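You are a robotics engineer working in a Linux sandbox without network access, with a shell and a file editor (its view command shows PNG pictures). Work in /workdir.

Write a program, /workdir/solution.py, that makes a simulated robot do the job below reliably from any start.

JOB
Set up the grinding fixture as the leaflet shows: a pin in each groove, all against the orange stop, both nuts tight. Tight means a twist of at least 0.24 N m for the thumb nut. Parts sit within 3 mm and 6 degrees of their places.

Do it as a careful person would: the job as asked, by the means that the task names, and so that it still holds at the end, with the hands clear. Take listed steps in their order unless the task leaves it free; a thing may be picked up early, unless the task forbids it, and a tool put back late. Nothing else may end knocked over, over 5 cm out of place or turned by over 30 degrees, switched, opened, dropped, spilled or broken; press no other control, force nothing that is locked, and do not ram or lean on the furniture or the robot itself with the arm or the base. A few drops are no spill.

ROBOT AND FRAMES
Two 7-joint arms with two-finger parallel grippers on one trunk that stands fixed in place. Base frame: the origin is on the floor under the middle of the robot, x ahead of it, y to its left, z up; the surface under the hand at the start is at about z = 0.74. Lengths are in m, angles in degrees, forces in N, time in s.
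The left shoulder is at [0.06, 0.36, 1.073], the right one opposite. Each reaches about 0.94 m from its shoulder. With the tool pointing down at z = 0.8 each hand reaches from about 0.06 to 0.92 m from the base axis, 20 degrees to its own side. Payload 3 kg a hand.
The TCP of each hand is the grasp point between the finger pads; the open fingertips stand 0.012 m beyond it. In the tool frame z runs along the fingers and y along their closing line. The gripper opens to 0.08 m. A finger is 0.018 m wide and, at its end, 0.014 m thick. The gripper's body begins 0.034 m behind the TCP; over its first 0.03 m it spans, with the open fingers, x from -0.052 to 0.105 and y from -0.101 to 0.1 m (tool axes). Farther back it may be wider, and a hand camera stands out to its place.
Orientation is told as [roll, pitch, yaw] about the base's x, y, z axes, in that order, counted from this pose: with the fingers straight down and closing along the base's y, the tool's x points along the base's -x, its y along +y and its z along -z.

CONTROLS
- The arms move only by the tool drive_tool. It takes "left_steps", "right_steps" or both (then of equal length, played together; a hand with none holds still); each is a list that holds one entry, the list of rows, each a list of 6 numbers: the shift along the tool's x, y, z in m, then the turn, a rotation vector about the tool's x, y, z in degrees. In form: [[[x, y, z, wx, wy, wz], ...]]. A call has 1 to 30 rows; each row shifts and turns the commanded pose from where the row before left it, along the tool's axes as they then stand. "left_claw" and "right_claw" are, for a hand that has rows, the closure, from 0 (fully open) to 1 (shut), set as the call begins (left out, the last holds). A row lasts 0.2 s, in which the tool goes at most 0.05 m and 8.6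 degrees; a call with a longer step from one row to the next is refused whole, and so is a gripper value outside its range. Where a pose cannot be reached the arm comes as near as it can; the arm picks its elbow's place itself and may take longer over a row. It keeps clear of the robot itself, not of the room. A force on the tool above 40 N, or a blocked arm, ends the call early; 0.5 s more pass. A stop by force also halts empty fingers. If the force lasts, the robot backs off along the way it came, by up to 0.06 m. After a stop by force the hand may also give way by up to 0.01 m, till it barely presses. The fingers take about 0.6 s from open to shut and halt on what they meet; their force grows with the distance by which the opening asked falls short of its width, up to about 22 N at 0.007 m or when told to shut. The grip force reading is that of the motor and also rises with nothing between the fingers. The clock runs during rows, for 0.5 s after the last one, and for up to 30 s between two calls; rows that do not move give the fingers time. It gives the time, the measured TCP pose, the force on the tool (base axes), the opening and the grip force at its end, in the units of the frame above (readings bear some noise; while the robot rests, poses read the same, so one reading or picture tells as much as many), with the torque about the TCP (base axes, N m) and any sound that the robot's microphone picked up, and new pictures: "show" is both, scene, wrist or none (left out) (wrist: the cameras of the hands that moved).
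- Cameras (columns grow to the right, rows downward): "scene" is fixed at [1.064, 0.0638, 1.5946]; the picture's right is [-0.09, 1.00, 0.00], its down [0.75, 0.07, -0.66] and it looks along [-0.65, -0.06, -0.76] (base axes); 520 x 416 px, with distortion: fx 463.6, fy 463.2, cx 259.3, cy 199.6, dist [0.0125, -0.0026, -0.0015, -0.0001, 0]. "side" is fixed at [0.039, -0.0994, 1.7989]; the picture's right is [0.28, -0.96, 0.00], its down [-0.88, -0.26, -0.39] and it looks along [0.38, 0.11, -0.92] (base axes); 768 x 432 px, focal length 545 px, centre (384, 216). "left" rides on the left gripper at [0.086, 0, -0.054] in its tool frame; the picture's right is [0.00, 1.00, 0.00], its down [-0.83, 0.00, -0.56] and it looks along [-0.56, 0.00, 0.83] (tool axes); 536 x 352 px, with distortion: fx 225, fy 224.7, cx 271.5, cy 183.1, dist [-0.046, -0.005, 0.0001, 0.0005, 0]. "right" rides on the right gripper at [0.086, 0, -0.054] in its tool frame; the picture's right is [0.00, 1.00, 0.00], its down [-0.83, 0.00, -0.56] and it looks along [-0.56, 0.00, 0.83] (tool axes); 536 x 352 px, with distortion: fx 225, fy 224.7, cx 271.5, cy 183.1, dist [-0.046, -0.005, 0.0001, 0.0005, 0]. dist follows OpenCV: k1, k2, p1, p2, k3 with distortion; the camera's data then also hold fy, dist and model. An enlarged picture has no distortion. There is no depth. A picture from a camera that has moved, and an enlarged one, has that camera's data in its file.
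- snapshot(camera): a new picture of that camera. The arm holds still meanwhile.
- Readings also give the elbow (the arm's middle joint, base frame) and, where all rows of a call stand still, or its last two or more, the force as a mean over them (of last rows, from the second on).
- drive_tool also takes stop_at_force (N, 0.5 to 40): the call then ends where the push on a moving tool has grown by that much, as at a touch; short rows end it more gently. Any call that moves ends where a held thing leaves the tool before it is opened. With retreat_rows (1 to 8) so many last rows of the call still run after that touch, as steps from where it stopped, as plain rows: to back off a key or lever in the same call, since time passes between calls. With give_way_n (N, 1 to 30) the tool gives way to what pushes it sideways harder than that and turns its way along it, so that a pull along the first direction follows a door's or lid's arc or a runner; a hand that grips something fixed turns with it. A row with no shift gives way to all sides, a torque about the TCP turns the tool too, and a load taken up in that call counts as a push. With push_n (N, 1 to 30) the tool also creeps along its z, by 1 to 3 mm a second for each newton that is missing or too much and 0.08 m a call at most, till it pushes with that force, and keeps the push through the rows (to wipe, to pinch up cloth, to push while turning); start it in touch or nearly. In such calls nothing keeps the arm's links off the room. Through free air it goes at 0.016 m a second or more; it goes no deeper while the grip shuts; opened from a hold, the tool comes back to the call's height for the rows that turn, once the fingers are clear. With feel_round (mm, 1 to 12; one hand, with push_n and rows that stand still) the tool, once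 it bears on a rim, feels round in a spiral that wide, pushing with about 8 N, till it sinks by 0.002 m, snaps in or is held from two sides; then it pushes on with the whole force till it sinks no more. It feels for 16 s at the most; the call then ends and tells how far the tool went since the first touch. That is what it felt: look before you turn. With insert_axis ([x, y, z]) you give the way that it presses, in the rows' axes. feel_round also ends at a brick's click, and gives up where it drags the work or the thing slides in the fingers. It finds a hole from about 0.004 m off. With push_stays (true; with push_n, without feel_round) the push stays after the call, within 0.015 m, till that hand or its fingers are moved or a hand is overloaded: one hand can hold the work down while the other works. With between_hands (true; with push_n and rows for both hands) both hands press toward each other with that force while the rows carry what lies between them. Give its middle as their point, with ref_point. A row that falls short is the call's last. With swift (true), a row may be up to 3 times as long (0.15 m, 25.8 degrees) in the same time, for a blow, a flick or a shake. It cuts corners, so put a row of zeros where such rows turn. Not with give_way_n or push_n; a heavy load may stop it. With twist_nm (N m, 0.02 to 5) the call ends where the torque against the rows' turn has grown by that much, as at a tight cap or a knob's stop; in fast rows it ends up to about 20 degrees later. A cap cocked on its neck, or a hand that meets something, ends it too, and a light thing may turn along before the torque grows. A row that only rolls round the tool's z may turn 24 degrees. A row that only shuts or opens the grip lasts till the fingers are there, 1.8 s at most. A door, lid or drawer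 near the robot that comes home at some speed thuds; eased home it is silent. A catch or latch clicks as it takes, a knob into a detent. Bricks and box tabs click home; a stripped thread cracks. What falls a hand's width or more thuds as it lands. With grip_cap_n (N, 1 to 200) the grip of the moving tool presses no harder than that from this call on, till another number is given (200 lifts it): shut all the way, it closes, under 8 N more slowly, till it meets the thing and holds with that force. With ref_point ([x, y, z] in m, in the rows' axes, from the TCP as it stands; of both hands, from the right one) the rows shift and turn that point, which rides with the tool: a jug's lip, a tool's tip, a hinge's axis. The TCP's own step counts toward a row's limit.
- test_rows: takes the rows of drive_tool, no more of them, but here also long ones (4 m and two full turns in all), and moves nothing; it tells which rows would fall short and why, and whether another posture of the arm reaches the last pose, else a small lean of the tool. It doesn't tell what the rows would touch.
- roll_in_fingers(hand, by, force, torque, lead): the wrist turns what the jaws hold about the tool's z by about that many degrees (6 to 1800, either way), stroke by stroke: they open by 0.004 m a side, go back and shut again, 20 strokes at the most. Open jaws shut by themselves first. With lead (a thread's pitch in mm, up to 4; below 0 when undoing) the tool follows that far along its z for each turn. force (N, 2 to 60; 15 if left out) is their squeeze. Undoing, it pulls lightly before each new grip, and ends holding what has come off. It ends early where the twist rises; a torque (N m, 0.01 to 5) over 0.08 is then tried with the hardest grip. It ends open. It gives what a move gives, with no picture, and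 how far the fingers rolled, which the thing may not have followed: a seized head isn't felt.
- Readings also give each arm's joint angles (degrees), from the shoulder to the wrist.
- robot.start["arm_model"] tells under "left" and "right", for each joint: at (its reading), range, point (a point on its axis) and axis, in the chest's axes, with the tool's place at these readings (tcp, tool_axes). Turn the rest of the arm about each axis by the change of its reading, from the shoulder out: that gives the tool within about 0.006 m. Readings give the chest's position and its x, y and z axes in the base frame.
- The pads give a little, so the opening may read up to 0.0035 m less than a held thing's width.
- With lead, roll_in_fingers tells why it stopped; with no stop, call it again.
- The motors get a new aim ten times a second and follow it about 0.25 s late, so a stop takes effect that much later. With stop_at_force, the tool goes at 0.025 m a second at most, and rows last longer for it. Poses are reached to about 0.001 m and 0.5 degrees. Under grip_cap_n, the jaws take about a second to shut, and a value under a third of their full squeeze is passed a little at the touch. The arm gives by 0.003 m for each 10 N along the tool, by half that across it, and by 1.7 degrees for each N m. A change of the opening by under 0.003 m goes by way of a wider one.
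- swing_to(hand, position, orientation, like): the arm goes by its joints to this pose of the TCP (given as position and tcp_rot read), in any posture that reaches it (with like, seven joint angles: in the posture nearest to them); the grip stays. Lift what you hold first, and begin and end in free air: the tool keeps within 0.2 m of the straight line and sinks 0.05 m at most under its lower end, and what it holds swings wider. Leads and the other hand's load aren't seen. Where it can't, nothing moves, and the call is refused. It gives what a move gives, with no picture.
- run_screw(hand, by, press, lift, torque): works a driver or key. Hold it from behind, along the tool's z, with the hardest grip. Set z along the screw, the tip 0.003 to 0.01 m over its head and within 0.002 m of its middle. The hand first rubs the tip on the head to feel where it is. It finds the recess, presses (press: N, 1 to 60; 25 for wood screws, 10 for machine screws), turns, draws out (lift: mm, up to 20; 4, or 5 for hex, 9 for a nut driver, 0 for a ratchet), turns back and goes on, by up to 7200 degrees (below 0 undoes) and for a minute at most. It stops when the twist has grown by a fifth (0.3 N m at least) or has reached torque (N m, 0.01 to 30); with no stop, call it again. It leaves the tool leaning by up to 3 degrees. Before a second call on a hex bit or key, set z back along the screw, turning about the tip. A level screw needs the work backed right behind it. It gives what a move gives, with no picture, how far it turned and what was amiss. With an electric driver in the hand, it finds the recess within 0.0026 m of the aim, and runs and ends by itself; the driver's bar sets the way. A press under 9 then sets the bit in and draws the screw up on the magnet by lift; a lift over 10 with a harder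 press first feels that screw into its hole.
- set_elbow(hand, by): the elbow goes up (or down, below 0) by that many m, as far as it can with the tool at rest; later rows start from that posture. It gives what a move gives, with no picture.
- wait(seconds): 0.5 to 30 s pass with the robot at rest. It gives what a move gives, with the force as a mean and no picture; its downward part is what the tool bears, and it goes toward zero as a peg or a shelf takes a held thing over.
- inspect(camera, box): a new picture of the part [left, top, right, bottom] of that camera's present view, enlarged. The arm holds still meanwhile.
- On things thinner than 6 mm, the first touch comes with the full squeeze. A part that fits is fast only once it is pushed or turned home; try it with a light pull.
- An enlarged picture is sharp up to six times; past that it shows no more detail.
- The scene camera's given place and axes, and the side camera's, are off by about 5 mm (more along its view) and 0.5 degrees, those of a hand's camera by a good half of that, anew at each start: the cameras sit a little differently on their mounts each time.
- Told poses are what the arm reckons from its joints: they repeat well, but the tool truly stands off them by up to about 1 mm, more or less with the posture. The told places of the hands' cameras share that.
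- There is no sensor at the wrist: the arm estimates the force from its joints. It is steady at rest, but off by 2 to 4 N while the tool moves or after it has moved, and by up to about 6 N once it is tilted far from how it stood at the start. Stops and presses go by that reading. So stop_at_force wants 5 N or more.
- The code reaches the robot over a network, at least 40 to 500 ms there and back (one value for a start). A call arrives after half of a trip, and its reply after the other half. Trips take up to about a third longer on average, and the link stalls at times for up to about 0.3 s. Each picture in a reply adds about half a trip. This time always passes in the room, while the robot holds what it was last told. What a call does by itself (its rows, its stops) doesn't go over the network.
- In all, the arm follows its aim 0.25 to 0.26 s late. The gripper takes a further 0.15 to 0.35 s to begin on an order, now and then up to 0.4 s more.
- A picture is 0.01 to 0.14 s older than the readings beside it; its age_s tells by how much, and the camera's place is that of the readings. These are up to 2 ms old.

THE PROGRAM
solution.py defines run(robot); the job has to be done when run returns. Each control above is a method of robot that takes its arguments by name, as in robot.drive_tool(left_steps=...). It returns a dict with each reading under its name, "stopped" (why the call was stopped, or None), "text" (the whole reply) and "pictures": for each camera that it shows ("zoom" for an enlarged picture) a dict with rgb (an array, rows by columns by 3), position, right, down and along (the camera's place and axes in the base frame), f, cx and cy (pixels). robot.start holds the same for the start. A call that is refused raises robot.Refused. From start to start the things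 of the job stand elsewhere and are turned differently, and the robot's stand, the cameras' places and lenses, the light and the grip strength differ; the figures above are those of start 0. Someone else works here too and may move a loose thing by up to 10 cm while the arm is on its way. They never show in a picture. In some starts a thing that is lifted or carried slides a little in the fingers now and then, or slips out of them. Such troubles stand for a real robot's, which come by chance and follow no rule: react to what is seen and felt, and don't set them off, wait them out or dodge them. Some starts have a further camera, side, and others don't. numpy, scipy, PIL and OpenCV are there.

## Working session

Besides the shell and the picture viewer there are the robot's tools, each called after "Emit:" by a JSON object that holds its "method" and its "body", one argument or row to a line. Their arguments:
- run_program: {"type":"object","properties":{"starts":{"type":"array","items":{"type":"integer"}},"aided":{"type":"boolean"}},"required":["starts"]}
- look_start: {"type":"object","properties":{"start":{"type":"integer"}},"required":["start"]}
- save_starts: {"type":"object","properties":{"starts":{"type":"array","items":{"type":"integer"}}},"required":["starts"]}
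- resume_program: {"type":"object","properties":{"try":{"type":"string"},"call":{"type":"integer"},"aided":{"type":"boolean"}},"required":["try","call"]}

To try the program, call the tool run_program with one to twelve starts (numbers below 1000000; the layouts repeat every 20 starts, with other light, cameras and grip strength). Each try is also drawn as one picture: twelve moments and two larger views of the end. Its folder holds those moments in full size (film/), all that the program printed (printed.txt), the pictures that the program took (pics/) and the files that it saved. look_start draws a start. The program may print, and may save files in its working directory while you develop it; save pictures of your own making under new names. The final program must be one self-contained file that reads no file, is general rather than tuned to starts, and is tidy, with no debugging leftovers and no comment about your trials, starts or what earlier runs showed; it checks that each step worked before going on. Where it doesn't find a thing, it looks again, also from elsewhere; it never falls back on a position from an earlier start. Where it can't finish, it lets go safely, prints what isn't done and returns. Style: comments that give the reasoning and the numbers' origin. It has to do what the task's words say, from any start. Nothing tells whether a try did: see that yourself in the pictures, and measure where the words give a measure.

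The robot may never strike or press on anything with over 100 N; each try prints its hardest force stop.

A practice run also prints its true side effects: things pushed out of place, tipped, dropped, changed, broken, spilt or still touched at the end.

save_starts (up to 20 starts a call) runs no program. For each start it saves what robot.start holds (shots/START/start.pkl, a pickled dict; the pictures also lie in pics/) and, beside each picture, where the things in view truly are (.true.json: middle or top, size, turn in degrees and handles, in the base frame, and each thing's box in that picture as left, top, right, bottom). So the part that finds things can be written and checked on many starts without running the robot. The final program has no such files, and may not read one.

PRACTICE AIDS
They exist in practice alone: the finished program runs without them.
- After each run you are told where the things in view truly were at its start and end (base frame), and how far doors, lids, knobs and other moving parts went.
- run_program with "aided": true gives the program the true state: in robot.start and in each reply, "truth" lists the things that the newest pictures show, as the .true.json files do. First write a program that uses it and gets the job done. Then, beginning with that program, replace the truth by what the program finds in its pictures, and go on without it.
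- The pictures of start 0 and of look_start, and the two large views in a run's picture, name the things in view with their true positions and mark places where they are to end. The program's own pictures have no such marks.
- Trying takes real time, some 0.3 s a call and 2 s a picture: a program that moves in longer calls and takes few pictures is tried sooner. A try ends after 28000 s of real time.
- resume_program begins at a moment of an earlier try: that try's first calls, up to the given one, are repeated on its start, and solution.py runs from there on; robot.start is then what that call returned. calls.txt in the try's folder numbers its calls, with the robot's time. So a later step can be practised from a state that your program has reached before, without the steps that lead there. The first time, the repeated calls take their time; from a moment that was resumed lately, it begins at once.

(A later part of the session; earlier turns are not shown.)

```bash
cd /workdir && cat src/c_edges.py src/d_find.py
```

```text
# ---------------------------------------------------------------------------------------------
# Measuring a thing's pose from its edges
# ---------------------------------------------------------------------------------------------

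def sample(image, pixels):
    pixels = pixels.astype(np.float32)
    return cv2.remap(image, pixels[..., 0], pixels[..., 1], cv2.INTER_LINEAR, borderMode=cv2.BORDER_REPLICATE)


class View:
    """An enlarged (so undistorted) picture of a hand camera, with the hand's state at that time."""

    def __init__(self, picture, hand):
        self.rgb = np.asarray(picture["rgb"], np.float32)
        self.focal, self.centre = picture["f"], np.array([picture["cx"], picture["cy"]])
        self.hand, self.told, self.opening = hand, hand.told, hand.opening
        self.known_slopes, self.classes = {}, None
        # The square root evens out the grain between dark and bright things.
        self.tone = cv2.GaussianBlur(np.sqrt(self.rgb + 4), (0, 0), 0.8)
        self.grain = float(np.median(np.linalg.norm(self.tone[:, 2:] - self.tone[:, :-2], axis=2))) + 0.02

    @property
    def tool(self):
        return self.hand.frame @ self.told

    @property
    def camera(self):
        return self.tool @ self.hand.mount

    def project(self, points):
        local = apply(inverse(self.camera), points)
        return local[..., :2] / np.maximum(local[..., 2:], 1e-3) * self.focal + self.centre

    def inside(self, pixels, margin=3):
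        return ((pixels > margin) & (pixels < np.array(self.rgb.shape[1::-1]) - 1 - margin)).all(-1)

    def edges(self, shape, pose, blockers):
        """The thing's edge points that this view shows: own coordinates, pixels, normals in the picture."""
        eye = self.camera[:3, 3]
        own, directions = shape.seen_from(apply(inverse(pose), eye))
        points = apply(pose, own)
        pixels = self.project(points)
        along = unit(self.project(apply(pose, own + 1e-4 * directions)) - pixels)
        hand = moved(self.tool, finger_boxes(self.opening) + HAND_BODY[:1])
        covers = [(middle, half + 0.0004) for middle, half in hand] + list(blockers)
        shown = self.inside(pixels) & ~hidden(eye, points, covers)
        return own[shown], pixels[shown], np.c_[-along[:, 1], along[:, 0]][shown]

    def contrast(self, pixels, normals, offsets, base=1.0):
        """Colour step across each edge at the given offsets along its normal, in units of the grain."""
        spots = pixels[:, None] + offsets[None, :, None] * normals[:, None]
        across, along = normals[:, None] * base, normals[:, None, ::-1] * [1.5, -1.5]
        step = sum(sample(self.tone, spots + across + k * along) - sample(self.tone, spots - across + k * along)
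                   for k in (-1, 0, 1))
        return np.linalg.norm(step, axis=2) / (3 * self.grain)

    def slopes(self, blur):
        """Squared colour steps at a scale, by doubled direction, so that an edge's sign does not matter."""
        if blur not in self.known_slopes:
            tone = cv2.GaussianBlur(self.tone, (0, 0), blur) * (2.5 * blur / self.grain)
            dy, dx = np.gradient(tone, axis=(0, 1))
            self.known_slopes[blur] = np.dstack([(dx * dx - dy * dy).sum(2), (2 * dx * dy).sum(2)]).astype(np.float32)
        return self.known_slopes[blur]

    def pixel_size(self, point):
        return max(apply(inverse(self.camera), point)[2], 0.03) / self.focal


def edge_score(view, slopes, pixels, normals):
    """From 0 to 1, for each row of pixels: many fair edges count for more than a few glints."""
    nx, ny = normals.T
    square = sample(slopes, pixels) * view.inside(pixels)[..., None]
    contrast = np.sqrt(np.maximum(square[..., 0] * (nx * nx - ny * ny) + square[..., 1] * 2 * nx * ny, 0))
    return (contrast / (contrast + 8)).mean(1)


def search_pose(view, shape, pose, reach, blockers=(), pitch=0.001):
    """Of the poses on a grid round this one, the one whose edges lie on the most contrast.

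    reach is the grid's half size (x, y, z in m and three turns in degrees, in the thing's own axes).
    Returns the pose and its score, from 0 to 1.
    """
    own, _, normals = view.edges(shape, pose, blockers)
    if len(own) < 12:
        return pose, 0.0
    some = slice(None, None, 1 + len(own) // 250)
    own, normals = own[some], normals[some]
    strides = [pitch] * 3 + [np.degrees(pitch / np.linalg.norm(own, axis=1).max())] * 3
    spans = [np.arange(-round(size / step), round(size / step) + 1) * step for size, step in zip(reach, strides)]
    shifts = np.array(list(itertools.product(*spans[:3])))
    slopes = view.slopes(max(1, round(0.5 * pitch / view.pixel_size(pose[:3, 3]))))
    best = pose, 0.0
    for angles in itertools.product(*spans[3:]):
        pixels = view.project(apply(pose, apply(turn(*angles), own) + shifts[:, None]))
        scores = edge_score(view, slopes, pixels, normals)
        if scores.max() > best[1]:
            best = pose @ shift(*shifts[scores.argmax()]) @ turn(*angles), float(scores.max())
    return best


def fit_pose(views, shape, pose, spread, blockers=(), windows=(0.9, 0.6, 0.4, 0.3, 0.25, 0.25)):
    """Move the pose till the thing's edges lie on the edges of the pictures.

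    spread is how well the pose is known beforehand (x, y, z in m and three turns in degrees, in the
    thing's own axes); windows tell in mm how far an edge is looked for in each round.  Returns the
    pose and the share of the edge points that have an edge of the picture within 0.3 mm.
    """
    spread = np.maximum(np.r_[spread[:3], np.radians(spread[3:])], 1e-7)
    total, share = np.zeros(6), 0.0
    for window in windows:
        matrix, vector, hits = np.diag(spread ** -2), -total / spread ** 2, []
        for view in views:
            own, pixels, normals = view.edges(shape, pose, blockers)
            if len(own) < 12:
                continue
            size = view.pixel_size(pose[:3, 3])
            offsets = np.linspace(-1, 1, 33) * max(window * 1e-3 / size, 1.2) * 1.5
            contrast = view.contrast(pixels, normals, offsets)
            peaks = (contrast[:, 1:-1] >= contrast[:, :-2]) & (contrast[:, 1:-1] > contrast[:, 2:])
            liking = peaks * contrast[:, 1:-1] * np.exp(-(offsets[1:-1] / offsets[-1] * 1.5) ** 2 / 2)
            best = liking.argmax(1) + 1
            strength = contrast[np.arange(len(own)), best] * (liking.max(1) > 0)
            miss = offsets[best]
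            hits.append((strength > 2.5) & (abs(miss) < max(0.0003 / size, 0.8)))
            slopes = np.stack([((view.project(apply(pose, own + 1e-5 * axis)) - pixels) * normals).sum(1) / 1e-5
                               for axis in np.eye(3)], 1)
            slopes = np.c_[slopes, np.cross(own, slopes)]
            # Neighbouring points share their errors, so each counts as if it were 0.5 mm uncertain.
            weight = (strength > 2.0) * strength / (strength + 5) / (1 + (miss / offsets[-1] * 4) ** 2)
            weight *= (size / 0.0005) ** 2
            matrix = matrix + slopes.T @ (weight[:, None] * slopes)
            vector = vector + slopes.T @ (weight * miss)
        if not hits:
            return pose, 0.0
        step = np.linalg.solve(matrix, vector)
        total += step
        pose = pose @ shift(*step[:3]) @ turn(*np.degrees(step[3:]))
        share = float(np.concatenate(hits).mean())
    return pose, share


def solve_mount(views, plates, mount, plate):
    """The camera's pose on its hand, and the plate's, that make all views of the plate agree.

    plates holds the plate's pose as measured in each view with the mount as it was believed then.
    """
    marks = corners([box(PLATE_X, PLATE_Y, (0, 0))])[::2]
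    seen = [apply(inverse(view.camera) @ pose, marks) for view, pose in zip(views, plates)]

    def poses(v):
        return mount @ shift(*v[:3] * 1e-3) @ turn(*v[3:6]), plate @ shift(*v[6:9] * 1e-3) @ turn(*v[9:])

    def misses(v):
        camera, base = poses(v)
        apart = [apply(view.tool @ camera, points) - apply(base, marks) for view, points in zip(views, seen)]
        # The arm's own error changes by some 0.3 mm between postures, and is 1 mm at most in height.
        return np.r_[np.ravel(apart) / 0.0003, v[:3] / 4, v[3:6] / 0.6, (base[2, 3] - PLATE_TOP) / 0.0005,
                     v[9:11] / 0.1]

    result = least_squares(misses, np.zeros(12), loss="soft_l1")
    return (*poses(result.x), 0.0003 * np.median(abs(result.fun[:12 * len(views)])))


# ---------------------------------------------------------------------------------------------
# Finding things by their colour and outline, on maps seen from above
# ---------------------------------------------------------------------------------------------

def ramp(value, low, high):
    return np.clip((value - low) / (high - low), 0, 1)


def colour_classes(view):
    """For each pixel, from 0 to 1: bare table, grey, black, orange, yellow.

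    Colours are ratios of the channels, taken against the green of the table in the same picture,
    so that neither the light nor the camera's cast matters and shadows stay table.
    """
    if view.classes is None:
        red, green, blue = np.log(cv2.GaussianBlur(view.rgb, (0, 0), 0.7) + 5).transpose(2, 0, 1)
        tints = np.stack([green - (red + blue) / 2, red - blue, (red + green + blue) / 3], -1)
        mat = (tints[..., 0] > 0.12) & (abs(tints[..., 1]) < 0.45)
        table = np.median(tints[mat], 0) if mat.mean() > 0.01 else np.array([0.18, 0.0, 4.7])
        greener, warmer, lighter = (tints - table).transpose(2, 0, 1)
        coloured = ramp(warmer, 0.3, 0.7)
        grey = ramp(-greener / table[0], 0.25, 0.7) * (1 - coloured)
        yellow = coloured * ramp(greener, -0.12, -0.02)
        view.classes = np.stack([1 - grey - coloured, grey, grey * ramp(-lighter, 0.15, 0.45),
                                 coloured - yellow, yellow], -1).astype(np.float32)
    return view.classes


BARE, GREY, BLACK, ORANGE, YELLOW = range(5)


class Chart:
    """A grid over a part of the table, on which the views are laid together at any height."""

    def __init__(self, views, x, y, cell=0.0015):
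        self.views, self.cell = views, cell
        self.xy = np.stack(np.meshgrid(np.arange(*x, cell), np.arange(*y, cell), indexing="ij"), -1)

    def layers(self, height):
        """The colour classes at this height as a mean over the views, and how bare the barest view is.

        A thing's top is the same in all views while its sides differ, so tops stand out in the mean.
        """
        points = np.dstack([self.xy, np.full(self.xy.shape[:2], TABLE + height)])
        total, weights = np.zeros(points.shape[:2] + (5,), np.float32), np.zeros(points.shape[:2], np.float32)
        barest = np.zeros_like(weights)
        for view in self.views:
            local = apply(inverse(view.camera), points)
            pixels = view.project(points)
            # The fingers begin 13 degrees below the camera's axis.
            shown = view.inside(pixels) & (local[..., 2] > 0.02) & (local[..., 1] < 0.23 * local[..., 2])
            classes = sample(colour_classes(view), pixels)
            weight = (shown * (np.linalg.norm(local, axis=2) / 0.3) ** -8).astype(np.float32)
            total += classes * weight[..., None]
            weights += weight
            barest = np.maximum(barest, classes[..., BARE] * shown)
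        return total / (weights[..., None] + 1e-12), barest, weights > 0

    def stencil(self, test, radius, yaw):
        """A filter that averages over the points (x, y of the turned thing) that pass the test."""
        span = np.arange(-int(radius / self.cell) - 1, int(radius / self.cell) + 2) * self.cell
        x, y = np.meshgrid(span, span, indexing="ij")
        cos, sin = np.cos(np.radians(yaw)), np.sin(np.radians(yaw))
        mask = test(x * cos + y * sin, y * cos - x * sin).astype(np.float32)
        return mask / mask.sum()

    def within(self, boxes, margin=0.0):
        """The cells under the boxes."""
        mask = np.zeros(self.xy.shape[:2], np.uint8)
        for middle, half in boxes:
            hull = (corners([(middle, half + margin)])[:, :2] - self.xy[0, 0]) / self.cell
            cv2.fillConvexPoly(mask, cv2.convexHull(np.rint(hull[:, ::-1]).astype(np.int32)), 1)
        return mask > 0

    def find(self, look, count, known=(), least=0.3):
        """Up to count (score, x, y, yaw) that match a look, best first, clear of the known boxes."""
        classes, barest, _ = self.layers(look.height)
        classes[self.within(known, 0.002), GREY:] = 0
        classes[..., BARE] = (classes[..., BARE] + barest) / 2
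        best, yaws = np.zeros(barest.shape), np.zeros(barest.shape)
        for yaw in look.yaws:
            score = np.prod([cv2.filter2D(np.ascontiguousarray(classes[..., kind]), -1,
                                          self.stencil(test, look.radius, yaw), borderType=cv2.BORDER_CONSTANT)
                             for kind, test in look.zones], 0)
            yaws[score > best] = yaw
            best = np.maximum(best, score)
        found = []
        while len(found) < count and best.max() > least:
            cell = np.unravel_index(best.argmax(), best.shape)
            found.append((best[cell], *self.xy[cell], yaws[cell]))
            span = np.array(look.size) / 2 + 0.006
            best[self.within(moved(flat(*self.xy[cell], 0, yaws[cell]), [(np.eye(4), np.r_[span, 0])]))] = 0
        return found

    def table_and_clutter(self, known):
        """The table's outline, and boxes round whatever else stands on it besides the known boxes.

        Where any view sees bare table through a point, nothing is there; that bounds the heights.
        """
        _, barest, seen = self.layers(0.0)
        blob = np.ones((3, 3), np.uint8)
        bare = cv2.morphologyEx((barest > 0.7).astype(np.uint8), cv2.MORPH_OPEN, blob, iterations=3)
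        _, labels, stats, _ = cv2.connectedComponentsWithStats(bare)
        hull = cv2.convexHull(cv2.findNonZero((labels == 1 + stats[1:, cv2.CC_STAT_AREA].argmax()).astype(np.uint8)))
        inner = cv2.erode(cv2.fillConvexPoly(np.zeros_like(bare), hull, 1), blob, iterations=3) > 0
        taken = inner & seen & (barest < 0.5) & ~self.within(known, 0.008)
        count, labels = cv2.connectedComponents(cv2.morphologyEx(taken.astype(np.uint8), cv2.MORPH_OPEN, blob))
        levels = np.arange(0.02, 0.11, 0.02)
        solid = np.cumprod([self.layers(level)[1] < 0.5 for level in levels], 0)
        clutter = []
        for cells in (labels == label for label in range(1, count)):
            height = 0.02 + 0.02 * sum(level[cells].mean() > 0.15 for level in solid)
            (x, y), (length, width), yaw = cv2.minAreaRect(self.xy[cells].astype(np.float32))
            clutter.append((flat(x, y, TABLE + height / 2, yaw), np.array([length, width, height]) / 2 + 0.002))
        return self.xy[hull[:, 0, 1], hull[:, 0, 0]].astype(np.float32), clutter


def rectangle(x, y):
    return lambda u, v: (u >= x[0]) & (u <= x[1]) & (v >= y[0]) & (v <= y[1])


def frame(x, y, near, far):
    """The band from near to far outside a rectangle."""
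    def test(u, v):
        outside = np.maximum(np.maximum(x[0] - u, u - x[1]), np.maximum(y[0] - v, v - y[1]))
        return (outside >= near) & (outside <= far)
    return test


def annulus(near, far):
    return lambda u, v: (np.hypot(u, v) >= near) & (np.hypot(u, v) <= far)


class Look:
    """How a thing looks from above: zones that should each show one colour class at its top's height."""

    def __init__(self, size, height, zones, yaws=(0,)):
        self.size, self.height, self.zones, self.yaws = size, height, zones, yaws
        self.radius = np.hypot(*size) / 2 + 0.025


def oblong_look(length, width, height, colour):
    x, y = (-length / 2, length / 2), (-width / 2, width / 2)
    return Look((length, width), height, [(colour, rectangle(x, y)), (BARE, frame(x, y, 0.003, 0.009))],
                range(0, 180, 4))


def round_look(shape, bore, rim, colour):
    radius = shape.size[0] / 2
    return Look(shape.size[:2], shape.size[2],
                [(colour, annulus(bore, rim)), (BARE, annulus(radius + 0.003, radius + 0.008))])


LOOKS = {
    PLATE: Look((0.204, 0.200), 0.016, [(GREY, rectangle(PLATE_X, PLATE_Y)), (YELLOW, rectangle(LABEL_X, LABEL_Y)),
                                        (BARE, frame(PLATE_X, PLATE_Y, 0.004, 0.012))], range(0, 360, 4)),
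    LEAFLET: Look((0.05, 0.42), 0.0, [(GREY, rectangle((0, 0.012), (-0.21, 0.21))),
                                      (BARE, lambda u, v: frame((0, 1), (-0.21, 0.21), 0.002, 0.012)(u, v) & (u < 0)),
                                      (BARE, lambda u, v: (abs(abs(v) - 0.225) < 0.01) & (abs(u - 0.006) < 0.006))],
                  range(-40, 41, 1)),
    RACK: Look((0.110, 0.174), 0.028, [(GREY, rectangle((-0.055, 0.055), (-0.087, 0.087))),
                                       (BARE, frame((-0.055, 0.055), (-0.087, 0.087), 0.003, 0.012))], range(0, 180, 3)),
    HOLDER: oblong_look(*HOLDER.size, GREY),
    VEE: oblong_look(*VEE.size, BLACK),
    BRASS: oblong_look(*BRASS.size, YELLOW),
    STOP: oblong_look(*STOP.size, ORANGE),
    NUT: round_look(NUT, 0.006, 0.016, BLACK),
    COLLAR: round_look(COLLAR, 0.006, 0.010, GREY),
    DOWEL: round_look(DOWEL, 0.0, 0.0035, GREY),
}
```

```bash
cd /workdir && cat src/e_hand.py src/f_plan.py
```

```text
# ---------------------------------------------------------------------------------------------
# One arm with its gripper and camera
# ---------------------------------------------------------------------------------------------

FULL_OPENING = 0.080
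STILL = [0.0] * 6


class Hand:
    def __init__(self, robot, side):
        self.robot, self.side, self.reading = robot, side, robot.start
        self.sign = 1 if side == "left" else -1
        self.shoulder = np.array([0.06, self.sign * 0.36, 1.073])
        self.rest = tool_pose((0.36, self.sign * 0.41, 1.08), 0)      # clear of the other arm and the wall
        self.frame = np.eye(4)           # corrects this arm's reckoning so that both agree on the plate
        self.lens = lens = robot.start["pictures"][side]
        camera = np.eye(4)
        camera[:3] = np.c_[lens["right"], lens["down"], lens["along"], lens["position"]]
        self.mount = inverse(self.pose) @ camera
        self.part, self.held = None, None                # what the fingers hold, and its pose in the tool's frame

    @property
    def pose(self):
        return self.frame @ self.told

    @property
    def told(self):
        pose = shift(*self.reading[self.side + "_position"])
        pose[:3, :3] = Rotation.from_euler("xyz", self.reading[self.side + "_tcp_rot"], degrees=True).as_matrix()
        return pose @ DOWNWARD

    @property
    def opening(self):
        return self.reading[self.side + "_grip_width"]

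    def wrist(self, tool):
        """Distance from shoulder to wrist, and the last joint's turn from the middle of its range."""
        back = apply(tool, (0, 0, -0.207)) - self.shoulder       # link lengths from the arm's model
        wrist = back - 0.088 * unit(back - tool[:3, 2] * (back @ tool[:3, 2]))
        yaw = np.degrees(np.arctan2(-tool[0, 1], tool[1, 1]))
        azimuth = np.degrees(np.arctan2(back[1], back[0]))
        return np.linalg.norm(wrist), wrap(yaw - azimuth + self.sign * 45), azimuth

    def yaw(self, tool):
        """The tool's yaw, counted the way round that the last joint can go."""
        _, joint, azimuth = self.wrist(tool)
        return joint + azimuth - self.sign * 45

    def strain(self, tool):
        """0 for an easy pose, more near the arm's limits (0.715 m, 164 degrees), infinite at them.

        Reaching far across counts too, since that is where the other arm rests.
        """
        distance, joint, _ = self.wrist(tool)
        across = -self.sign * tool[1, 3]
        if not 0.225 < distance < 0.705 or abs(joint) > 152 or across > 0.22:
            return np.inf
        return max(0, distance - 0.675) / 0.01 + max(0, 0.26 - distance) / 0.02 + max(0, abs(joint) - 120) / 20 \
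            + max(0, across - 0.12) / 0.05

    def between(self, start, end, step=0.045, count=None):
        """Poses along the straight line: so many, or else as many as the rows' limits ask for."""
        yaws = self.yaw(start), self.yaw(end)
        tilts = [turn(z=-yaw) @ pose for yaw, pose in zip(yaws, (start, end))]
        tilting = rotation_vector(inverse(tilts[0]) @ tilts[1])
        way = end[:3, 3] - start[:3, 3]
        angle = abs(yaws[1] - yaws[0]) + np.linalg.norm(tilting)
        count = count or int(max(np.linalg.norm(way) / step, angle / 8)) + 1
        poses = []
        for part in np.arange(1, count + 1) / count:
            poses.append(turn(z=yaws[0] + part * (yaws[1] - yaws[0])) @ tilts[0] @ turn(*part * tilting))
            poses[-1][:3, 3] = start[:3, 3] + part * way
        return poses

    def call(self, rows, opening=None, **options):
        """Play rows; returns why the call was stopped, or None."""
        if opening is not None:
            options[self.side + "_claw"] = float(np.clip(1 - opening / FULL_OPENING, 0, 1))
        for first in range(0, len(rows), 30):
            self.reading = self.robot.drive_tool(**{self.side + "_steps": [rows[first:first + 30]]}, **options)
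            trace(self, options)  # DEV
            stopped = self.reading["stopped"]
            if self.part and (not self.holds(self.part.shape) or "left the tool" in (stopped or "")):
                part, self.part = self.part, None
                part.lose(self.pose @ self.held)
                raise Trouble("the %s slipped out of the fingers" % part.shape.name)
            if stopped:
                return stopped
        return None

    def holds(self, shape):
        """The pads give, so the opening reads up to 3.5 mm less than the width."""
        return -0.0042 < self.opening - shape.size[1] < 0.002

    def move(self, *goals, step=0.045, **options):
        """Go through the poses in straight lines; returns why that was stopped, or None.

        The rows start from the measured pose, so each move also takes up what the last one missed.
        The arm moves in whole steps of 1 mm and 0.5 degrees: asking for less would make it hunt.
        """
        rows, last = [], self.pose
        turning = rotation_vector(goals[-1] @ inverse(last))
        end = goals[-1].copy() if np.linalg.norm(turning) > 3 else turn(*np.round(turning * 2) / 2) @ last
        end[:3, 3] = last[:3, 3] + np.round(goals[-1][:3, 3] - last[:3, 3], 3)
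        for goal in (*goals[:-1], end):
            for pose in self.between(last, goal, step):
                change = inverse(last) @ pose
                rows.append([*change[:3, 3].tolist(), *rotation_vector(change).tolist()])
                last = pose
        return self.call(rows + [STILL] * 2, **options)

    def miss(self, goal):
        return np.linalg.norm(self.pose[:3, 3] - goal[:3, 3])

    @property
    def askew(self):
        """The third joint's turn, which takes the elbow out of the arm's upright plane."""
        return abs(self.reading[self.side + "_joint angles"][2])

    def raise_elbow(self):
        """From move to move the elbow drifts sideways, and there is a wall beside the table."""
        if self.askew > 20:
            self.reading = self.robot.set_elbow(hand=self.side, by=0.2)
            trace(self, 'ELBOW')  # DEV

    def straighten(self):
        """At rest, go back to the plain posture in which all links lie in one upright plane."""
        if self.askew > 12:
            azimuth = self.wrist(self.pose)[2]
            self.reading = self.robot.swing_to(hand=self.side, position=self.reading[self.side + "_position"],
                                               orientation=self.reading[self.side + "_tcp_rot"],
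                                               like=[azimuth, -25, 0, 145, 0, 60, azimuth])
            trace(self, 'SWING')  # DEV

    def set_fingers(self, opening):
        self.call([STILL], opening)

    def look(self, points=None):
        """An enlarged picture of the points, or else of all that the camera sees above the fingers."""
        height, width = self.lens["rgb"].shape[:2]
        if points is None:
            return [self.picture([left, 0, left + 2 * width // 3, 2 * height // 3]) for left in (0, width // 3)]
        local = apply(inverse(self.pose @ self.mount), points)
        slopes = np.clip(local[:, :2] / np.maximum(local[:, 2:], 0.01), -1.5, 1.5)
        k1, k2 = self.lens.get("dist", (0, 0))[:2]
        square = (slopes ** 2).sum(1, keepdims=True)
        pixels = slopes * (1 + k1 * square + k2 * square ** 2) * self.lens["f"] + [self.lens["cx"], self.lens["cy"]]
        size = np.array([width, height])
        low, high = np.clip(pixels.min(0), 0, size), np.clip(pixels.max(0), 0, size)
        half = np.maximum(high - low, size / 6) / 2            # six times is as sharp as it gets
        middle = np.clip((low + high) / 2, half, size - half)
        return self.picture(np.rint(np.r_[middle - half, middle + half]).astype(int).tolist())

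    def picture(self, part):
        return View(self.robot.inspect(camera=self.side, box=part)["pictures"]["zoom"], self)

    def look_at(self, shape, pose, margin=0.008):
        return self.look(corners([(middle, half + margin) for middle, half in moved(pose, shape.boxes)]))


# ---------------------------------------------------------------------------------------------
# Choosing the arm and the grip
# ---------------------------------------------------------------------------------------------

class Part:
    """One of the loose things.  Its pose is None while it is in a hand or astray."""

    def __init__(self, shape, pose):
        self.shape, self.pose, self.placed = shape, pose, False
        self.last_seen = None            # set while it is astray

    @property
    def boxes(self):
        return [] if self.pose is None else moved(self.pose, self.shape.boxes)

    def lose(self, pose):
        self.pose, self.last_seen = None, pose[:3, 3]


# For fitting each kind of part: the height of the fingertips above its underside, so that they stay
# clear of what it is set on or in; and where along its length it may be held.  The bars are heavy and
# are held near the middle.  A pin is held by its end, since no finger fits between the laid pins.
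GRIPS = {DOWEL: ((0.016,), (0,)),
         VEE: ((0.007, 0.012), (0, -0.011, 0.011, -0.022, 0.022)),
         STOP: ((0.024, 0.029), (0, -0.012, 0.012, -0.024, 0.024)),
         PIN: ((-0.005, 0.0005), (-0.069, -0.071, -0.073)),
         BRASS: ((0.003, 0.006), (0, -0.011, 0.011, -0.022, 0.022)),
         COLLAR: ((0.003,), (0,)),
         NUT: ((0.006,), (0,))}
LEANS = (0, 10, 20, 30, -10, -20)        # a lean takes the wrist nearer or farther and so adds reach
PLAY = 0.0035                            # the open fingers' gap to each side of a part
TABLE_TOP = box((0, 1.5), (-1, 1), (TABLE - 0.1, TABLE - 0.001))


def grips(tips, offsets, leans, yaws):
    """(cost, tool pose in the part's frame), cheapest first; the first of each list costs nothing."""
    options = []
    for tip, offset, lean, yaw in itertools.product(tips, offsets, leans, yaws):
        height = tip + 0.012 * np.cos(np.radians(lean)) + 0.009 * abs(np.sin(np.radians(lean)))
        cost = abs(tip - tips[0]) / 0.004 + abs(offset - offsets[0]) / 0.008 + max(lean / 10, -lean / 6)
        options.append((cost, tool_pose((offset, 0, height), yaw, lean)))
    return sorted(options, key=lambda option: option[0])


def fitting_grips(shape):
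    """A nut is turned about the tool's axis, so the hand may not lean with it."""
    return grips(*GRIPS[shape], (0,) if shape is NUT else LEANS, (0, 180) if shape is PIN else (0,))


def moving_grips(shape, leans=LEANS):
    """Grips that only have to lift the part.  The pads must reach below the middle of a round side."""
    length, _, height = shape.size
    tips = (0.001, height / 2 - 0.003) if shape.walls and not shape.round else (height / 4, height - 0.008)
    reach = 0 if shape.round else 0.072 if shape is PIN else min(length / 2, 0.036)
    offsets = sorted(np.linspace(-reach, reach, 13 if shape is PIN else 7 if reach else 1), key=abs)
    return grips(tips, offsets, leans, (0, 180))


def likenesses(shape, pose):
    """The poses in which the part looks the same.  A part on its side has only the one."""
    on_side = abs(shape.upright[2, 2]) < 0.5
    return [pose @ turn(z=yaw) for yaw in (range(0, 360, 15) if shape.round else (0,) if on_side else (0, 180))]


def easiest(hand, shape, poses, grip, obstacles):
    """(cost, pose) for the one of the part's poses where the hand has most room and reach."""
    best = np.inf, None
    for pose in poses:
        tool = pose @ grip
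        cost = hand.strain(tool) + abs(hand.wrist(tool)[1]) / 400
        if cost < best[0]:
            boxes = hand_boxes(tool, shape.size[1] + 2 * PLAY)
            fingers, body = clearance(boxes[:6], obstacles), clearance(boxes[6:], obstacles + [TABLE_TOP])
            if fingers > 0.001 and body > 0.003 and corners(boxes[:6])[:, 2].min() > TABLE:
                cost += max(0, 0.005 - fingers) / 0.001 + max(0, 0.012 - body) / 0.002
                best = min(best, (cost, pose), key=lambda option: option[0])
    return best


class Plan:
    """Which hand holds the part how (grip), and the part's poses at the pick and at the place."""

    def __init__(self, cost=np.inf, hand=None, grip=None, pick=None, place=None):
        self.cost, self.hand, self.grip, self.pick, self.place = cost, hand, grip, pick, place


def plan_move(hands, shape, start, goal, obstacles):
    """The easiest way to take a part from start to goal, or only to lift it if goal is None.

    The cost is infinite if there is no way.
    """
    best = Plan()
    for hand in hands:
        for cost, grip in moving_grips(shape) if goal is None else fitting_grips(shape):
            if cost >= best.cost:
                break
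            pick_cost, pick = easiest(hand, shape, likenesses(shape, start), grip, obstacles)
            place_cost, place = 0, None
            if goal is not None and cost + pick_cost < best.cost:
                # A pin's free end has to point at the stop.
                place_cost, place = easiest(hand, shape, [goal] if shape is PIN else likenesses(shape, goal),
                                            grip, obstacles)
            if cost + pick_cost + place_cost < best.cost:
                best = Plan(cost + pick_cost + place_cost, hand, grip, pick, place)
    return best
```

```bash
cd /workdir && cat src/g_place.py src/h_seek.py
```

```text
# ---------------------------------------------------------------------------------------------
# What is known of the table, and moving and looking over it
# ---------------------------------------------------------------------------------------------

CLEAR_HEIGHT = PLATE_TOP + STUD_TOP + 0.016      # what is higher than this passes over the fixture
CARRY_HEIGHT = 0.012                             # a load goes this low over things, so that a fall is short
TABLE_AREA = (0.2, 1.05), (-0.65, 0.65)          # as far as the arms reach
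COUNTS = {BRASS: 1, STOP: 1, VEE: 2, NUT: 2, COLLAR: 2, DOWEL: 4}      # the leaflet's list, large things first


def over(tool):
    """The pose straight above this one in which the empty hand passes over the fixture."""
    return raised(tool, max(0.05, CLEAR_HEIGHT - corners(hand_boxes(tool, 0.04))[:, 2].min()))


class Workplace:
    def __init__(self, robot):
        self.robot = robot
        self.hands = self.right, self.left = Hand(robot, "right"), Hand(robot, "left")
        self.fixed = {}                  # the poses of plate, leaflet, rack and holder
        self.parts, self.clutter = [], []
        self.table, self.walls = None, []                # the lines of the table's outline; boxes past its ends

    def known(self, without=None):
        return [each for shape, pose in self.fixed.items() for each in moved(pose, shape.boxes)] \
            + [each for part in self.parts if part is not without for each in part.boxes]

    def obstacles(self, without=None):
        return self.known(without) + self.clutter + self.walls

    def blockers(self, without=None):
        """What may hide a part; a little smaller, so as not to swallow the edges that touch it."""
        return [(middle, half - 0.001) for middle, half in self.known(without)]

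    def inland(self, points):
        """How far inside the table's edge each point is."""
        return -(points[..., :2] @ self.table[:, :2].T + self.table[:, 2]).max(-1)

    def other(self, hand):
        return self.left if hand is self.right else self.right

    # -- moving ---------------------------------------------------------------------------------

    def route(self, hand, goal, step, obstacles):
        """Poses that take hand and load over all things to above the goal.

        Of a fan of curves, the one is taken that is short, low and within the arm's reach.
        """
        relief = Relief(obstacles, 0.008)
        load = moved(hand.held, hand.part.shape.boxes) if hand.part else []
        line = np.array([hand.pose] + hand.between(hand.pose, goal, count=80))
        hull = surface(finger_boxes(hand.opening if load else 0.05) + HAND_BODY + load)
        points = hull @ line[:, :3, :3].transpose(0, 2, 1) + line[:, None, :3, 3]
        options = []
        for swerve in itertools.product(np.arange(-4, 5) * 0.05, repeat=2):
            bend = np.outer(np.sin(np.linspace(0, np.pi, len(line))), (*swerve, 0))
            lift = relief.lift(points + bend[:, None]) + CARRY_HEIGHT
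            if not load:
                lift = np.maximum(np.maximum(lift, CLEAR_HEIGHT - points[..., 2].min(1)), 0)
            path = line[:, :3, 3] + bend + np.outer(lift, UP)
            path[:, 2] = np.minimum(np.maximum.accumulate(path[:, 2]), np.maximum.accumulate(path[::-1, 2])[::-1])
            strides = np.linalg.norm(np.diff(path, axis=0), axis=1)
            toll = 1 + (path[1:, 2] - path[:, 2].min()) / 0.04 + 20 * (self.inland(path[1:]) < 0.03) if load else 1
            options.append((((strides + 0.001) * toll).sum(), strides.sum(), path))
        for _, length, path in sorted(options, key=lambda option: option[0]):
            stride = int(np.clip(80 * step / (length + 1e-6), 1, 8))
            poses = line.copy()
            poses[:, :3, 3] = path
            poses[:, 2, 3] = maximum_filter1d(path[:, 2], 2 * stride + 1)
            poses = [*poses[:-1:stride], poses[-1]]
            if all(0.215 < hand.wrist(pose)[0] < 0.712 for pose in poses[2:-2]):
                return poses
        raise Trouble("there is no free way for the %s hand" % hand.side)

    def travel(self, hand, goal, opening=None, alone=True):
        """Up, across and down to the goal.  The other arm is sent out of the way first."""
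        other = self.other(hand)
        if alone:
            self.park(other)
        hand.raise_elbow()
        step = 0.02 if hand.part else 0.045              # 0.1 m/s with a load
        poses = self.route(hand, goal, step, self.obstacles())
        stopped = hand.move(*poses, goal, step=step, opening=opening)
        if not stopped and hand.miss(goal) > 0.003:
            stopped = hand.move(goal)
        if stopped or hand.miss(goal) > 0.004:
            raise Trouble("the %s hand did not get there (%s)" % (hand.side, stopped or "out of reach"))

    def park(self, hand):
        if hand.miss(hand.rest) > 0.01:
            self.travel(hand, hand.rest, alone=False)
            hand.straighten()

    # -- looking --------------------------------------------------------------------------------

    def survey(self):
        """Pictures of the whole table from 0.36 m above it, which is over the leaflet's top."""
        views = []
        for hand, y in ((self.left, 0.3), (self.right, -0.3), (self.right, 0.0)):
            for x, lean in ((0.44, 20), (0.62, 0)):
                tool = tool_pose((0, 0, 0), 0, lean)
                self.travel(hand, shift(*np.array([x, y, 1.10]) - (tool @ hand.mount)[:3, 3]) @ tool, FULL_OPENING)
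                views += hand.look()
        keep('survey', views)  # DEV
        return views

    def calibrate(self, hand):
        """Learn where the camera sits on the hand; returns the plate's pose as this arm reckons it."""
        views, plates, rough = [], [], self.fixed[PLATE]
        for x, y, z, yaw, lean in ((-0.04, 0, 0.144, 0, 0), (-0.10, -0.08, 0.174, 0, -20), (0, -0.03, 0.164, 90, 0),
                                   (-0.07, 0.04, 0.164, 90, 25), (-0.02, -0.04, 0.174, 170, 0)):
            tool = tool_pose(rough[:3, 3] + (x, -hand.sign * y, z), -hand.sign * yaw, lean)
            while hand.strain(tool) > 2 and tool[0, 3] > 0.3:
                tool = shift(*0.01 * unit(hand.shoulder - tool[:3, 3]) * [1, 1, 0]) @ tool
            self.travel(hand, tool)
            view = hand.look(corners(moved(rough, [box(PLATE_X, PLATE_Y, (0, 0))])))
            plate, _ = search_pose(view, PLATE, rough, (0.014, 0.014, 0.008, 0, 0, 3), pitch=0.002)
            plate, share = fit_pose([view], PLATE, plate, (0.004, 0.004, 0.004, 1, 1, 1),
                                    windows=(2, 1.5, 1, 0.7, 0.5, 0.4, 0.4))
            keep('cal', [view], PLATE, plate, share=share)  # DEV
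            if share > 0.65:
                views.append(view)
                plates.append(plate)
        if len(views) < 3:
            raise Trouble("the %s camera does not see the plate well" % hand.side)
        hand.mount, plate, residual = solve_mount(views, plates, hand.mount, rough)
        dev('CAL', hand.side, len(views), residual * 1e3, plate[:3, 3] * 1e3, rotation_vector(plate))  # DEV
        return flat(*plate[:3, 3], heading(plate))

    def find_everything(self):
        views = self.survey()
        coarse, fine = Chart(views, *TABLE_AREA, 0.003), Chart(views, *TABLE_AREA)
        for shape, height, least in ((PLATE, PLATE_TOP, 0.45), (LEAFLET, TABLE, 0.7)):
            for _, x, y, yaw in coarse.find(LOOKS[shape], 1, self.known(), least):
                self.fixed[shape] = flat(x, y, height, yaw)
        if PLATE not in self.fixed:
            raise Trouble("the plate is not in sight")
        plates = [self.calibrate(hand) for hand in self.hands]
        self.fixed[PLATE] = flat(*plates[0][:2, 3], PLATE_TOP, heading(plates[0]))
        for hand, plate in zip(self.hands, plates):
            hand.frame = self.fixed[PLATE] @ inverse(plate)
        if LEAFLET in self.fixed:        # once more, now that the cameras are known
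            for _, x, y, yaw in coarse.find(LOOKS[LEAFLET], 1, least=0.7):
                self.fixed[LEAFLET] = flat(x, y, TABLE, yaw)
        for shape, count in {RACK: 1, **COUNTS, HOLDER: 1}.items():
            for score, x, y, yaw in (fine if shape.round else coarse).find(LOOKS[shape], count, self.known(), 0.5):
                pose = flat(x, y, TABLE, yaw)
                if not shape.round:
                    view = max(views, key=lambda v: len(v.edges(shape, pose, ())[0]) / v.pixel_size(pose[:3, 3]))
                    pose, _ = search_pose(view, shape, pose, (0.007, 0.007, 0, 0, 0, 5))
                dev('FOUND', shape.name, score, pose[:2, 3] * 1e3, heading(pose))  # DEV
                if shape in COUNTS:
                    self.parts.append(Part(shape, pose))
                else:
                    self.fixed[shape] = pose
        if RACK in self.fixed:
            self.parts += [Part(PIN, self.fixed[RACK] @ shift(0, y, RACK_BED)) for y in RACK_PLACES]
        self.map_clutter(coarse)

    def map_clutter(self, chart):
        outline_points, self.clutter = chart.table_and_clutter(self.known())
        self.table = ConvexHull(outline_points).equations
        # What lies beyond the table's ends is not surveyed, so it is taken as solid.
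        ends = min(outline_points[:, 1].min(), -0.51) - 0.03, max(outline_points[:, 1].max(), 0.51) + 0.03
        self.walls = [box((0, 1.2), (y, 1.3 * y), (TABLE, TABLE + 0.9)) for y in ends]
        dev('CLUTTER', outline_points.min(0), outline_points.max(0), [(np.round(m[:2, 3] * 100).astype(int).tolist(), np.round(h * 200).astype(int).tolist()) for m, h in self.clutter])  # DEV

    def look_round(self, target, radius, count):
        """Pictures of a ball round the target from as many different sides as the nearer arm reaches."""
        options, obstacles = [], self.obstacles()
        distance = max(0.19, 2.1 * radius)       # the picture spans 26 degrees above and below its middle
        for hand, yaw, lean in itertools.product(self.hands, range(0, 360, 30), (0, 20)):
            tool = tool_pose((0, 0, 0), yaw, lean)
            camera = tool @ hand.mount
            sight = camera[:3, :3] @ unit(np.array([0, -0.23, 1]))
            tool = shift(*target - distance * sight - camera[:3, 3]) @ tool
            if hand.strain(tool) < 1 and clearance(hand_boxes(tool, FULL_OPENING), obstacles) > 0.02 \
                    and not hidden(target - distance * sight, target, moved(self.fixed.get(LEAFLET, shift(x=9)), LEAFLET.boxes)):
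                options.append((hand, tool, sight))
        if not options:
            return []
        hand = max(self.hands, key=lambda each: sum(option[0] is each for option in options)
                   * (1 + each.sign * target[1] / 0.2))
        options = [option[1:] for option in options if option[0] is hand]
        chosen = [min(options, key=lambda option: option[1][2] + option[0][0, 3] / 10)]      # the steepest first
        while len(chosen) < count:
            chosen.append(min(options, key=lambda option: max(option[1] @ sight for _, sight in chosen)))
        views = []
        for tool, _ in sorted(chosen, key=lambda option: hand.yaw(option[0])):
            self.travel(hand, tool, FULL_OPENING)
            views.append(hand.look(target + radius * np.vstack([np.eye(3), -np.eye(3)]) @ (tool @ hand.mount)[:3, :3].T))
        return views

    def measure_rack(self):
        """Measure the rack and its pins from near by; the ends of the pins are not in line."""
        rough = self.fixed[RACK]
        hand = self.left if rough[1, 3] > 0 else self.right
        self.travel(hand, flat(*rough[:3, 3], wrap(heading(rough), 180)) @ tool_pose((-0.03, 0, 0.15), 0), FULL_OPENING)
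        view = hand.look_at(RACK, rough, 0.025)
        rack, _ = search_pose(view, RACK, rough, (0.008, 0.008, 0, 0, 0, 4))
        rack, share = fit_pose([view], RACK, rack, (0.003, 0.003, 0.0005, 0, 0, 2))
        keep('rack', [view], RACK, rack, share=share)  # DEV
        dev('RACK', share, delta(rough, rack))  # DEV
        self.fixed[RACK] = rack
        for part, y in zip([part for part in self.parts if part.shape is PIN], RACK_PLACES):
            pose, _ = search_pose(view, PIN, rack @ shift(0, y, RACK_BED), (0.006, 0, 0, 0, 0, 0), pitch=0.0005)
            part.pose, share = fit_pose([view], PIN, pose, (0.001, 0.0003, 0, 0, 0, 0))
            dev('PIN', share, delta(rack @ shift(0, y, RACK_BED), part.pose))  # DEV


# ---------------------------------------------------------------------------------------------
# Finding a part again, however and wherever it lies
# ---------------------------------------------------------------------------------------------

COLOURS = {DOWEL: GREY, COLLAR: GREY, PIN: GREY, VEE: BLACK, NUT: BLACK, BRASS: YELLOW, STOP: ORANGE}


def resting(shape, relief, spots, yaw):
    """The poses in which the shape comes to rest over the spots, borne at two points of its length."""
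    along = np.linspace(-0.45, 0.45, 2 * int(shape.size[0] / 0.014 + 1)) * shape.size[0]
    forward = flat(0, 0, 0, yaw)[:3, 0]
    back, front = np.split(relief.under(spots[:, None] + along[:, None] * forward[:2]), 2, axis=1)
    behind, ahead = np.split(along, 2)
    slopes = ((front[:, None] - back[:, :, None]) / (ahead - behind[:, None]))
    middles = (back[:, :, None] - slopes * behind[:, None]).reshape(len(spots), -1)
    pitch = -np.arctan(slopes.reshape(len(spots), -1)[np.arange(len(spots)), middles.argmax(1)])
    poses = np.tile(np.eye(4), (len(spots), 1, 1))
    poses[:, :3, :3] = Rotation.from_euler("ZY", np.c_[np.full(len(spots), np.radians(yaw)), pitch]).as_matrix()
    poses[:, :3, 3] = np.c_[spots, middles.max(1)]
    if shape.kind is PIN:                # a pin sinks 4 mm into the grooves and into the rack's notches
        sunk = poses[poses[:, 2, 3] > TABLE + 0.02]
        poses = np.vstack([poses, shift(z=-0.004) @ sunk])
    return poses


def each_apply(poses, points):
    return points @ poses[:, :3, :3].transpose(0, 2, 1) + poses[:, None, :3, 3]


def unexplained(view, things, blockers, pitch, target):
    """The view's colour steps without the edges of the things that are known to be there."""
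    blur = max(1, round(0.5 * pitch / view.pixel_size(target)))
    mask = np.ones(view.rgb.shape[:2], np.float32)
    for shape, pose in things:
        _, pixels, normals = view.edges(shape, pose, blockers)
        ends = pixels[:, None] + normals[:, None, ::-1] * [[1, -1], [-1, 1]] * 0.001 / view.pixel_size(target)
        cv2.polylines(mask, list(np.rint(ends).astype(np.int32)), False, 0.02, 2 * blur + 1)
    return view.slopes(blur) * mask[..., None]


def candidates(views, kind, target, radius, things, blockers):
    """(score, shape, pose) for the best resting poses near the target, by colour and edges in all views."""
    pitch = 0.002 if kind.round else 0.003
    relief = Relief([each for shape, pose in things for each in moved(pose, shape.boxes)], 0)
    spots = np.stack(np.meshgrid(*[np.arange(-radius, radius, pitch)] * 2), -1).reshape(-1, 2)
    spots = spots[np.linalg.norm(spots, axis=1) < radius] + target[:2]
    slopes = [unexplained(view, things, blockers, pitch, target) for view in views]
    found = []
    for shape in LIES[kind]:
        length, _, height = shape.size
        core = np.outer(np.linspace(-0.4, 0.4, 6), (length, 0, 0)) + (0, 0, 0.7 * height)
        for yaw in (0,) if shape.round else np.arange(0, 360 if shape.kind is NUT else 180, np.degrees(2 * pitch / length)):
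            poses = resting(shape, relief, spots, yaw)
            for_colour = each_apply(poses, core)
            colour = np.mean([sample(colour_classes(view), view.project(for_colour))[..., COLOURS[kind]].mean(1)
                              for view in views], 0)
            poses, colour = poses[colour > 0.4], colour[colour > 0.4]
            if len(poses) == 0:
                continue
            scores, typical = [], flat(*target, yaw)
            for view, steps in zip(views, slopes):
                own, directions = shape.seen_from(apply(inverse(typical), view.camera[:3, 3]))
                own, directions = (each[::1 + len(each) // 80] for each in (own, directions))
                along = unit(view.project(apply(typical, own + 1e-4 * directions)) - view.project(apply(typical, own)))
                scores.append(edge_score(view, steps, view.project(each_apply(poses, own)), along[:, ::-1] * (-1, 1)))
            scores = np.mean(scores, 0) * np.sqrt(colour)
            found += [(scores[k], shape, poses[k]) for k in np.argsort(-scores)[:300 if shape.round else 10]]
    best = []
    for score, shape, pose in sorted(found, key=lambda each: -each[0]):
        ends = corners(moved(pose, shape.boxes))
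        rivals = [other for _, other_shape, other in best if other_shape is shape]
        if len(rivals) < 6 and all(abs(ends - corners(moved(other, shape.boxes))).max() > 0.006 for other in rivals):
            best.append((score, shape, pose))
    return best


def recognise(views, kind, target, radius, things, blockers):
    """(score, shape, pose) of the part near the target; the score is low if it is not there."""
    slopes = [unexplained(view, things, blockers, 0.001, target) for view in views]
    best = 0.0, kind, None
    for _, shape, pose in candidates(views, kind, target, radius, things, blockers):
        roll = 0 if shape.walls else 5
        pose, _ = fit_pose(views, shape, pose, (0.003, 0.003, 0.002, roll, 2, 0 if shape.round else 4), blockers,
                           windows=(2, 1.5, 1, 0.7, 0.5, 0.5))
        seen = [view.edges(shape, pose, blockers)[1:] for view in views]
        total = sum(len(pixels) * edge_score(view, steps, pixels[None], normals)[0]
                    for view, steps, (pixels, normals) in zip(views, slopes, seen) if len(pixels))
        best = max(best, (total / (30 + sum(len(pixels) for pixels, _ in seen)), shape, pose), key=lambda each: each[0])
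    return best


def seek(place, part):
    """Look for a part round where it was last seen, and then wherever a survey shows something new."""
    kind = part.shape.kind

    def found_near(spot, radius):
        things = list(place.fixed.items()) + [(each.shape, each.pose) for each in place.parts if each.boxes]
        target = np.r_[spot[:2], TABLE + 0.02]
        views = place.look_round(target, radius + 0.35 * kind.size[0], 3)
        if not views:
            return False
        score, shape, pose = recognise(views, kind, target, radius, things, place.blockers())
        keep('seek', views, kind, pose, share=score, lie=LIES[kind].index(shape), target=target, radius=radius, things=[(s.name, LIES.get(s.kind, [s]).index(s), p) for s, p in things])  # DEV
        dev('SEEK', kind.name, target * 1e3, radius, score, LIES[kind].index(shape), pose is not None and (fmt(pose[:3, 3] * 1e3), fmt(rotation_vector(pose))))  # DEV
        if score < 0.25:
            return False
        if abs(pose[2, 3] - TABLE) < 0.003 and pose[2, 2] > 0.997:
            pose = flat(*pose[:2, 3], TABLE, heading(pose))
        part.shape, part.pose, part.last_seen = shape, pose, None
        place.clutter = [each for each in place.clutter if clearance([each], part.boxes) > 0.002]
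        return True

    if found_near(part.last_seen, 0.06) or found_near(part.last_seen, 0.11):
        return
    place.map_clutter(Chart(place.survey(), *TABLE_AREA, 0.003))
    new = [middle[:3, 3] for middle, half in place.clutter if half[:2].max() < 0.5 * kind.size.max() + 0.02]
    new += [place.fixed[shape][:3, 3] for shape in (PLATE, RACK) if shape in place.fixed]
    if not any(found_near(spot, 0.11) for spot in sorted(new, key=lambda spot: np.linalg.norm(spot - part.last_seen))[:6]):
        raise Trouble("the %s is nowhere to be seen" % kind.name)
```

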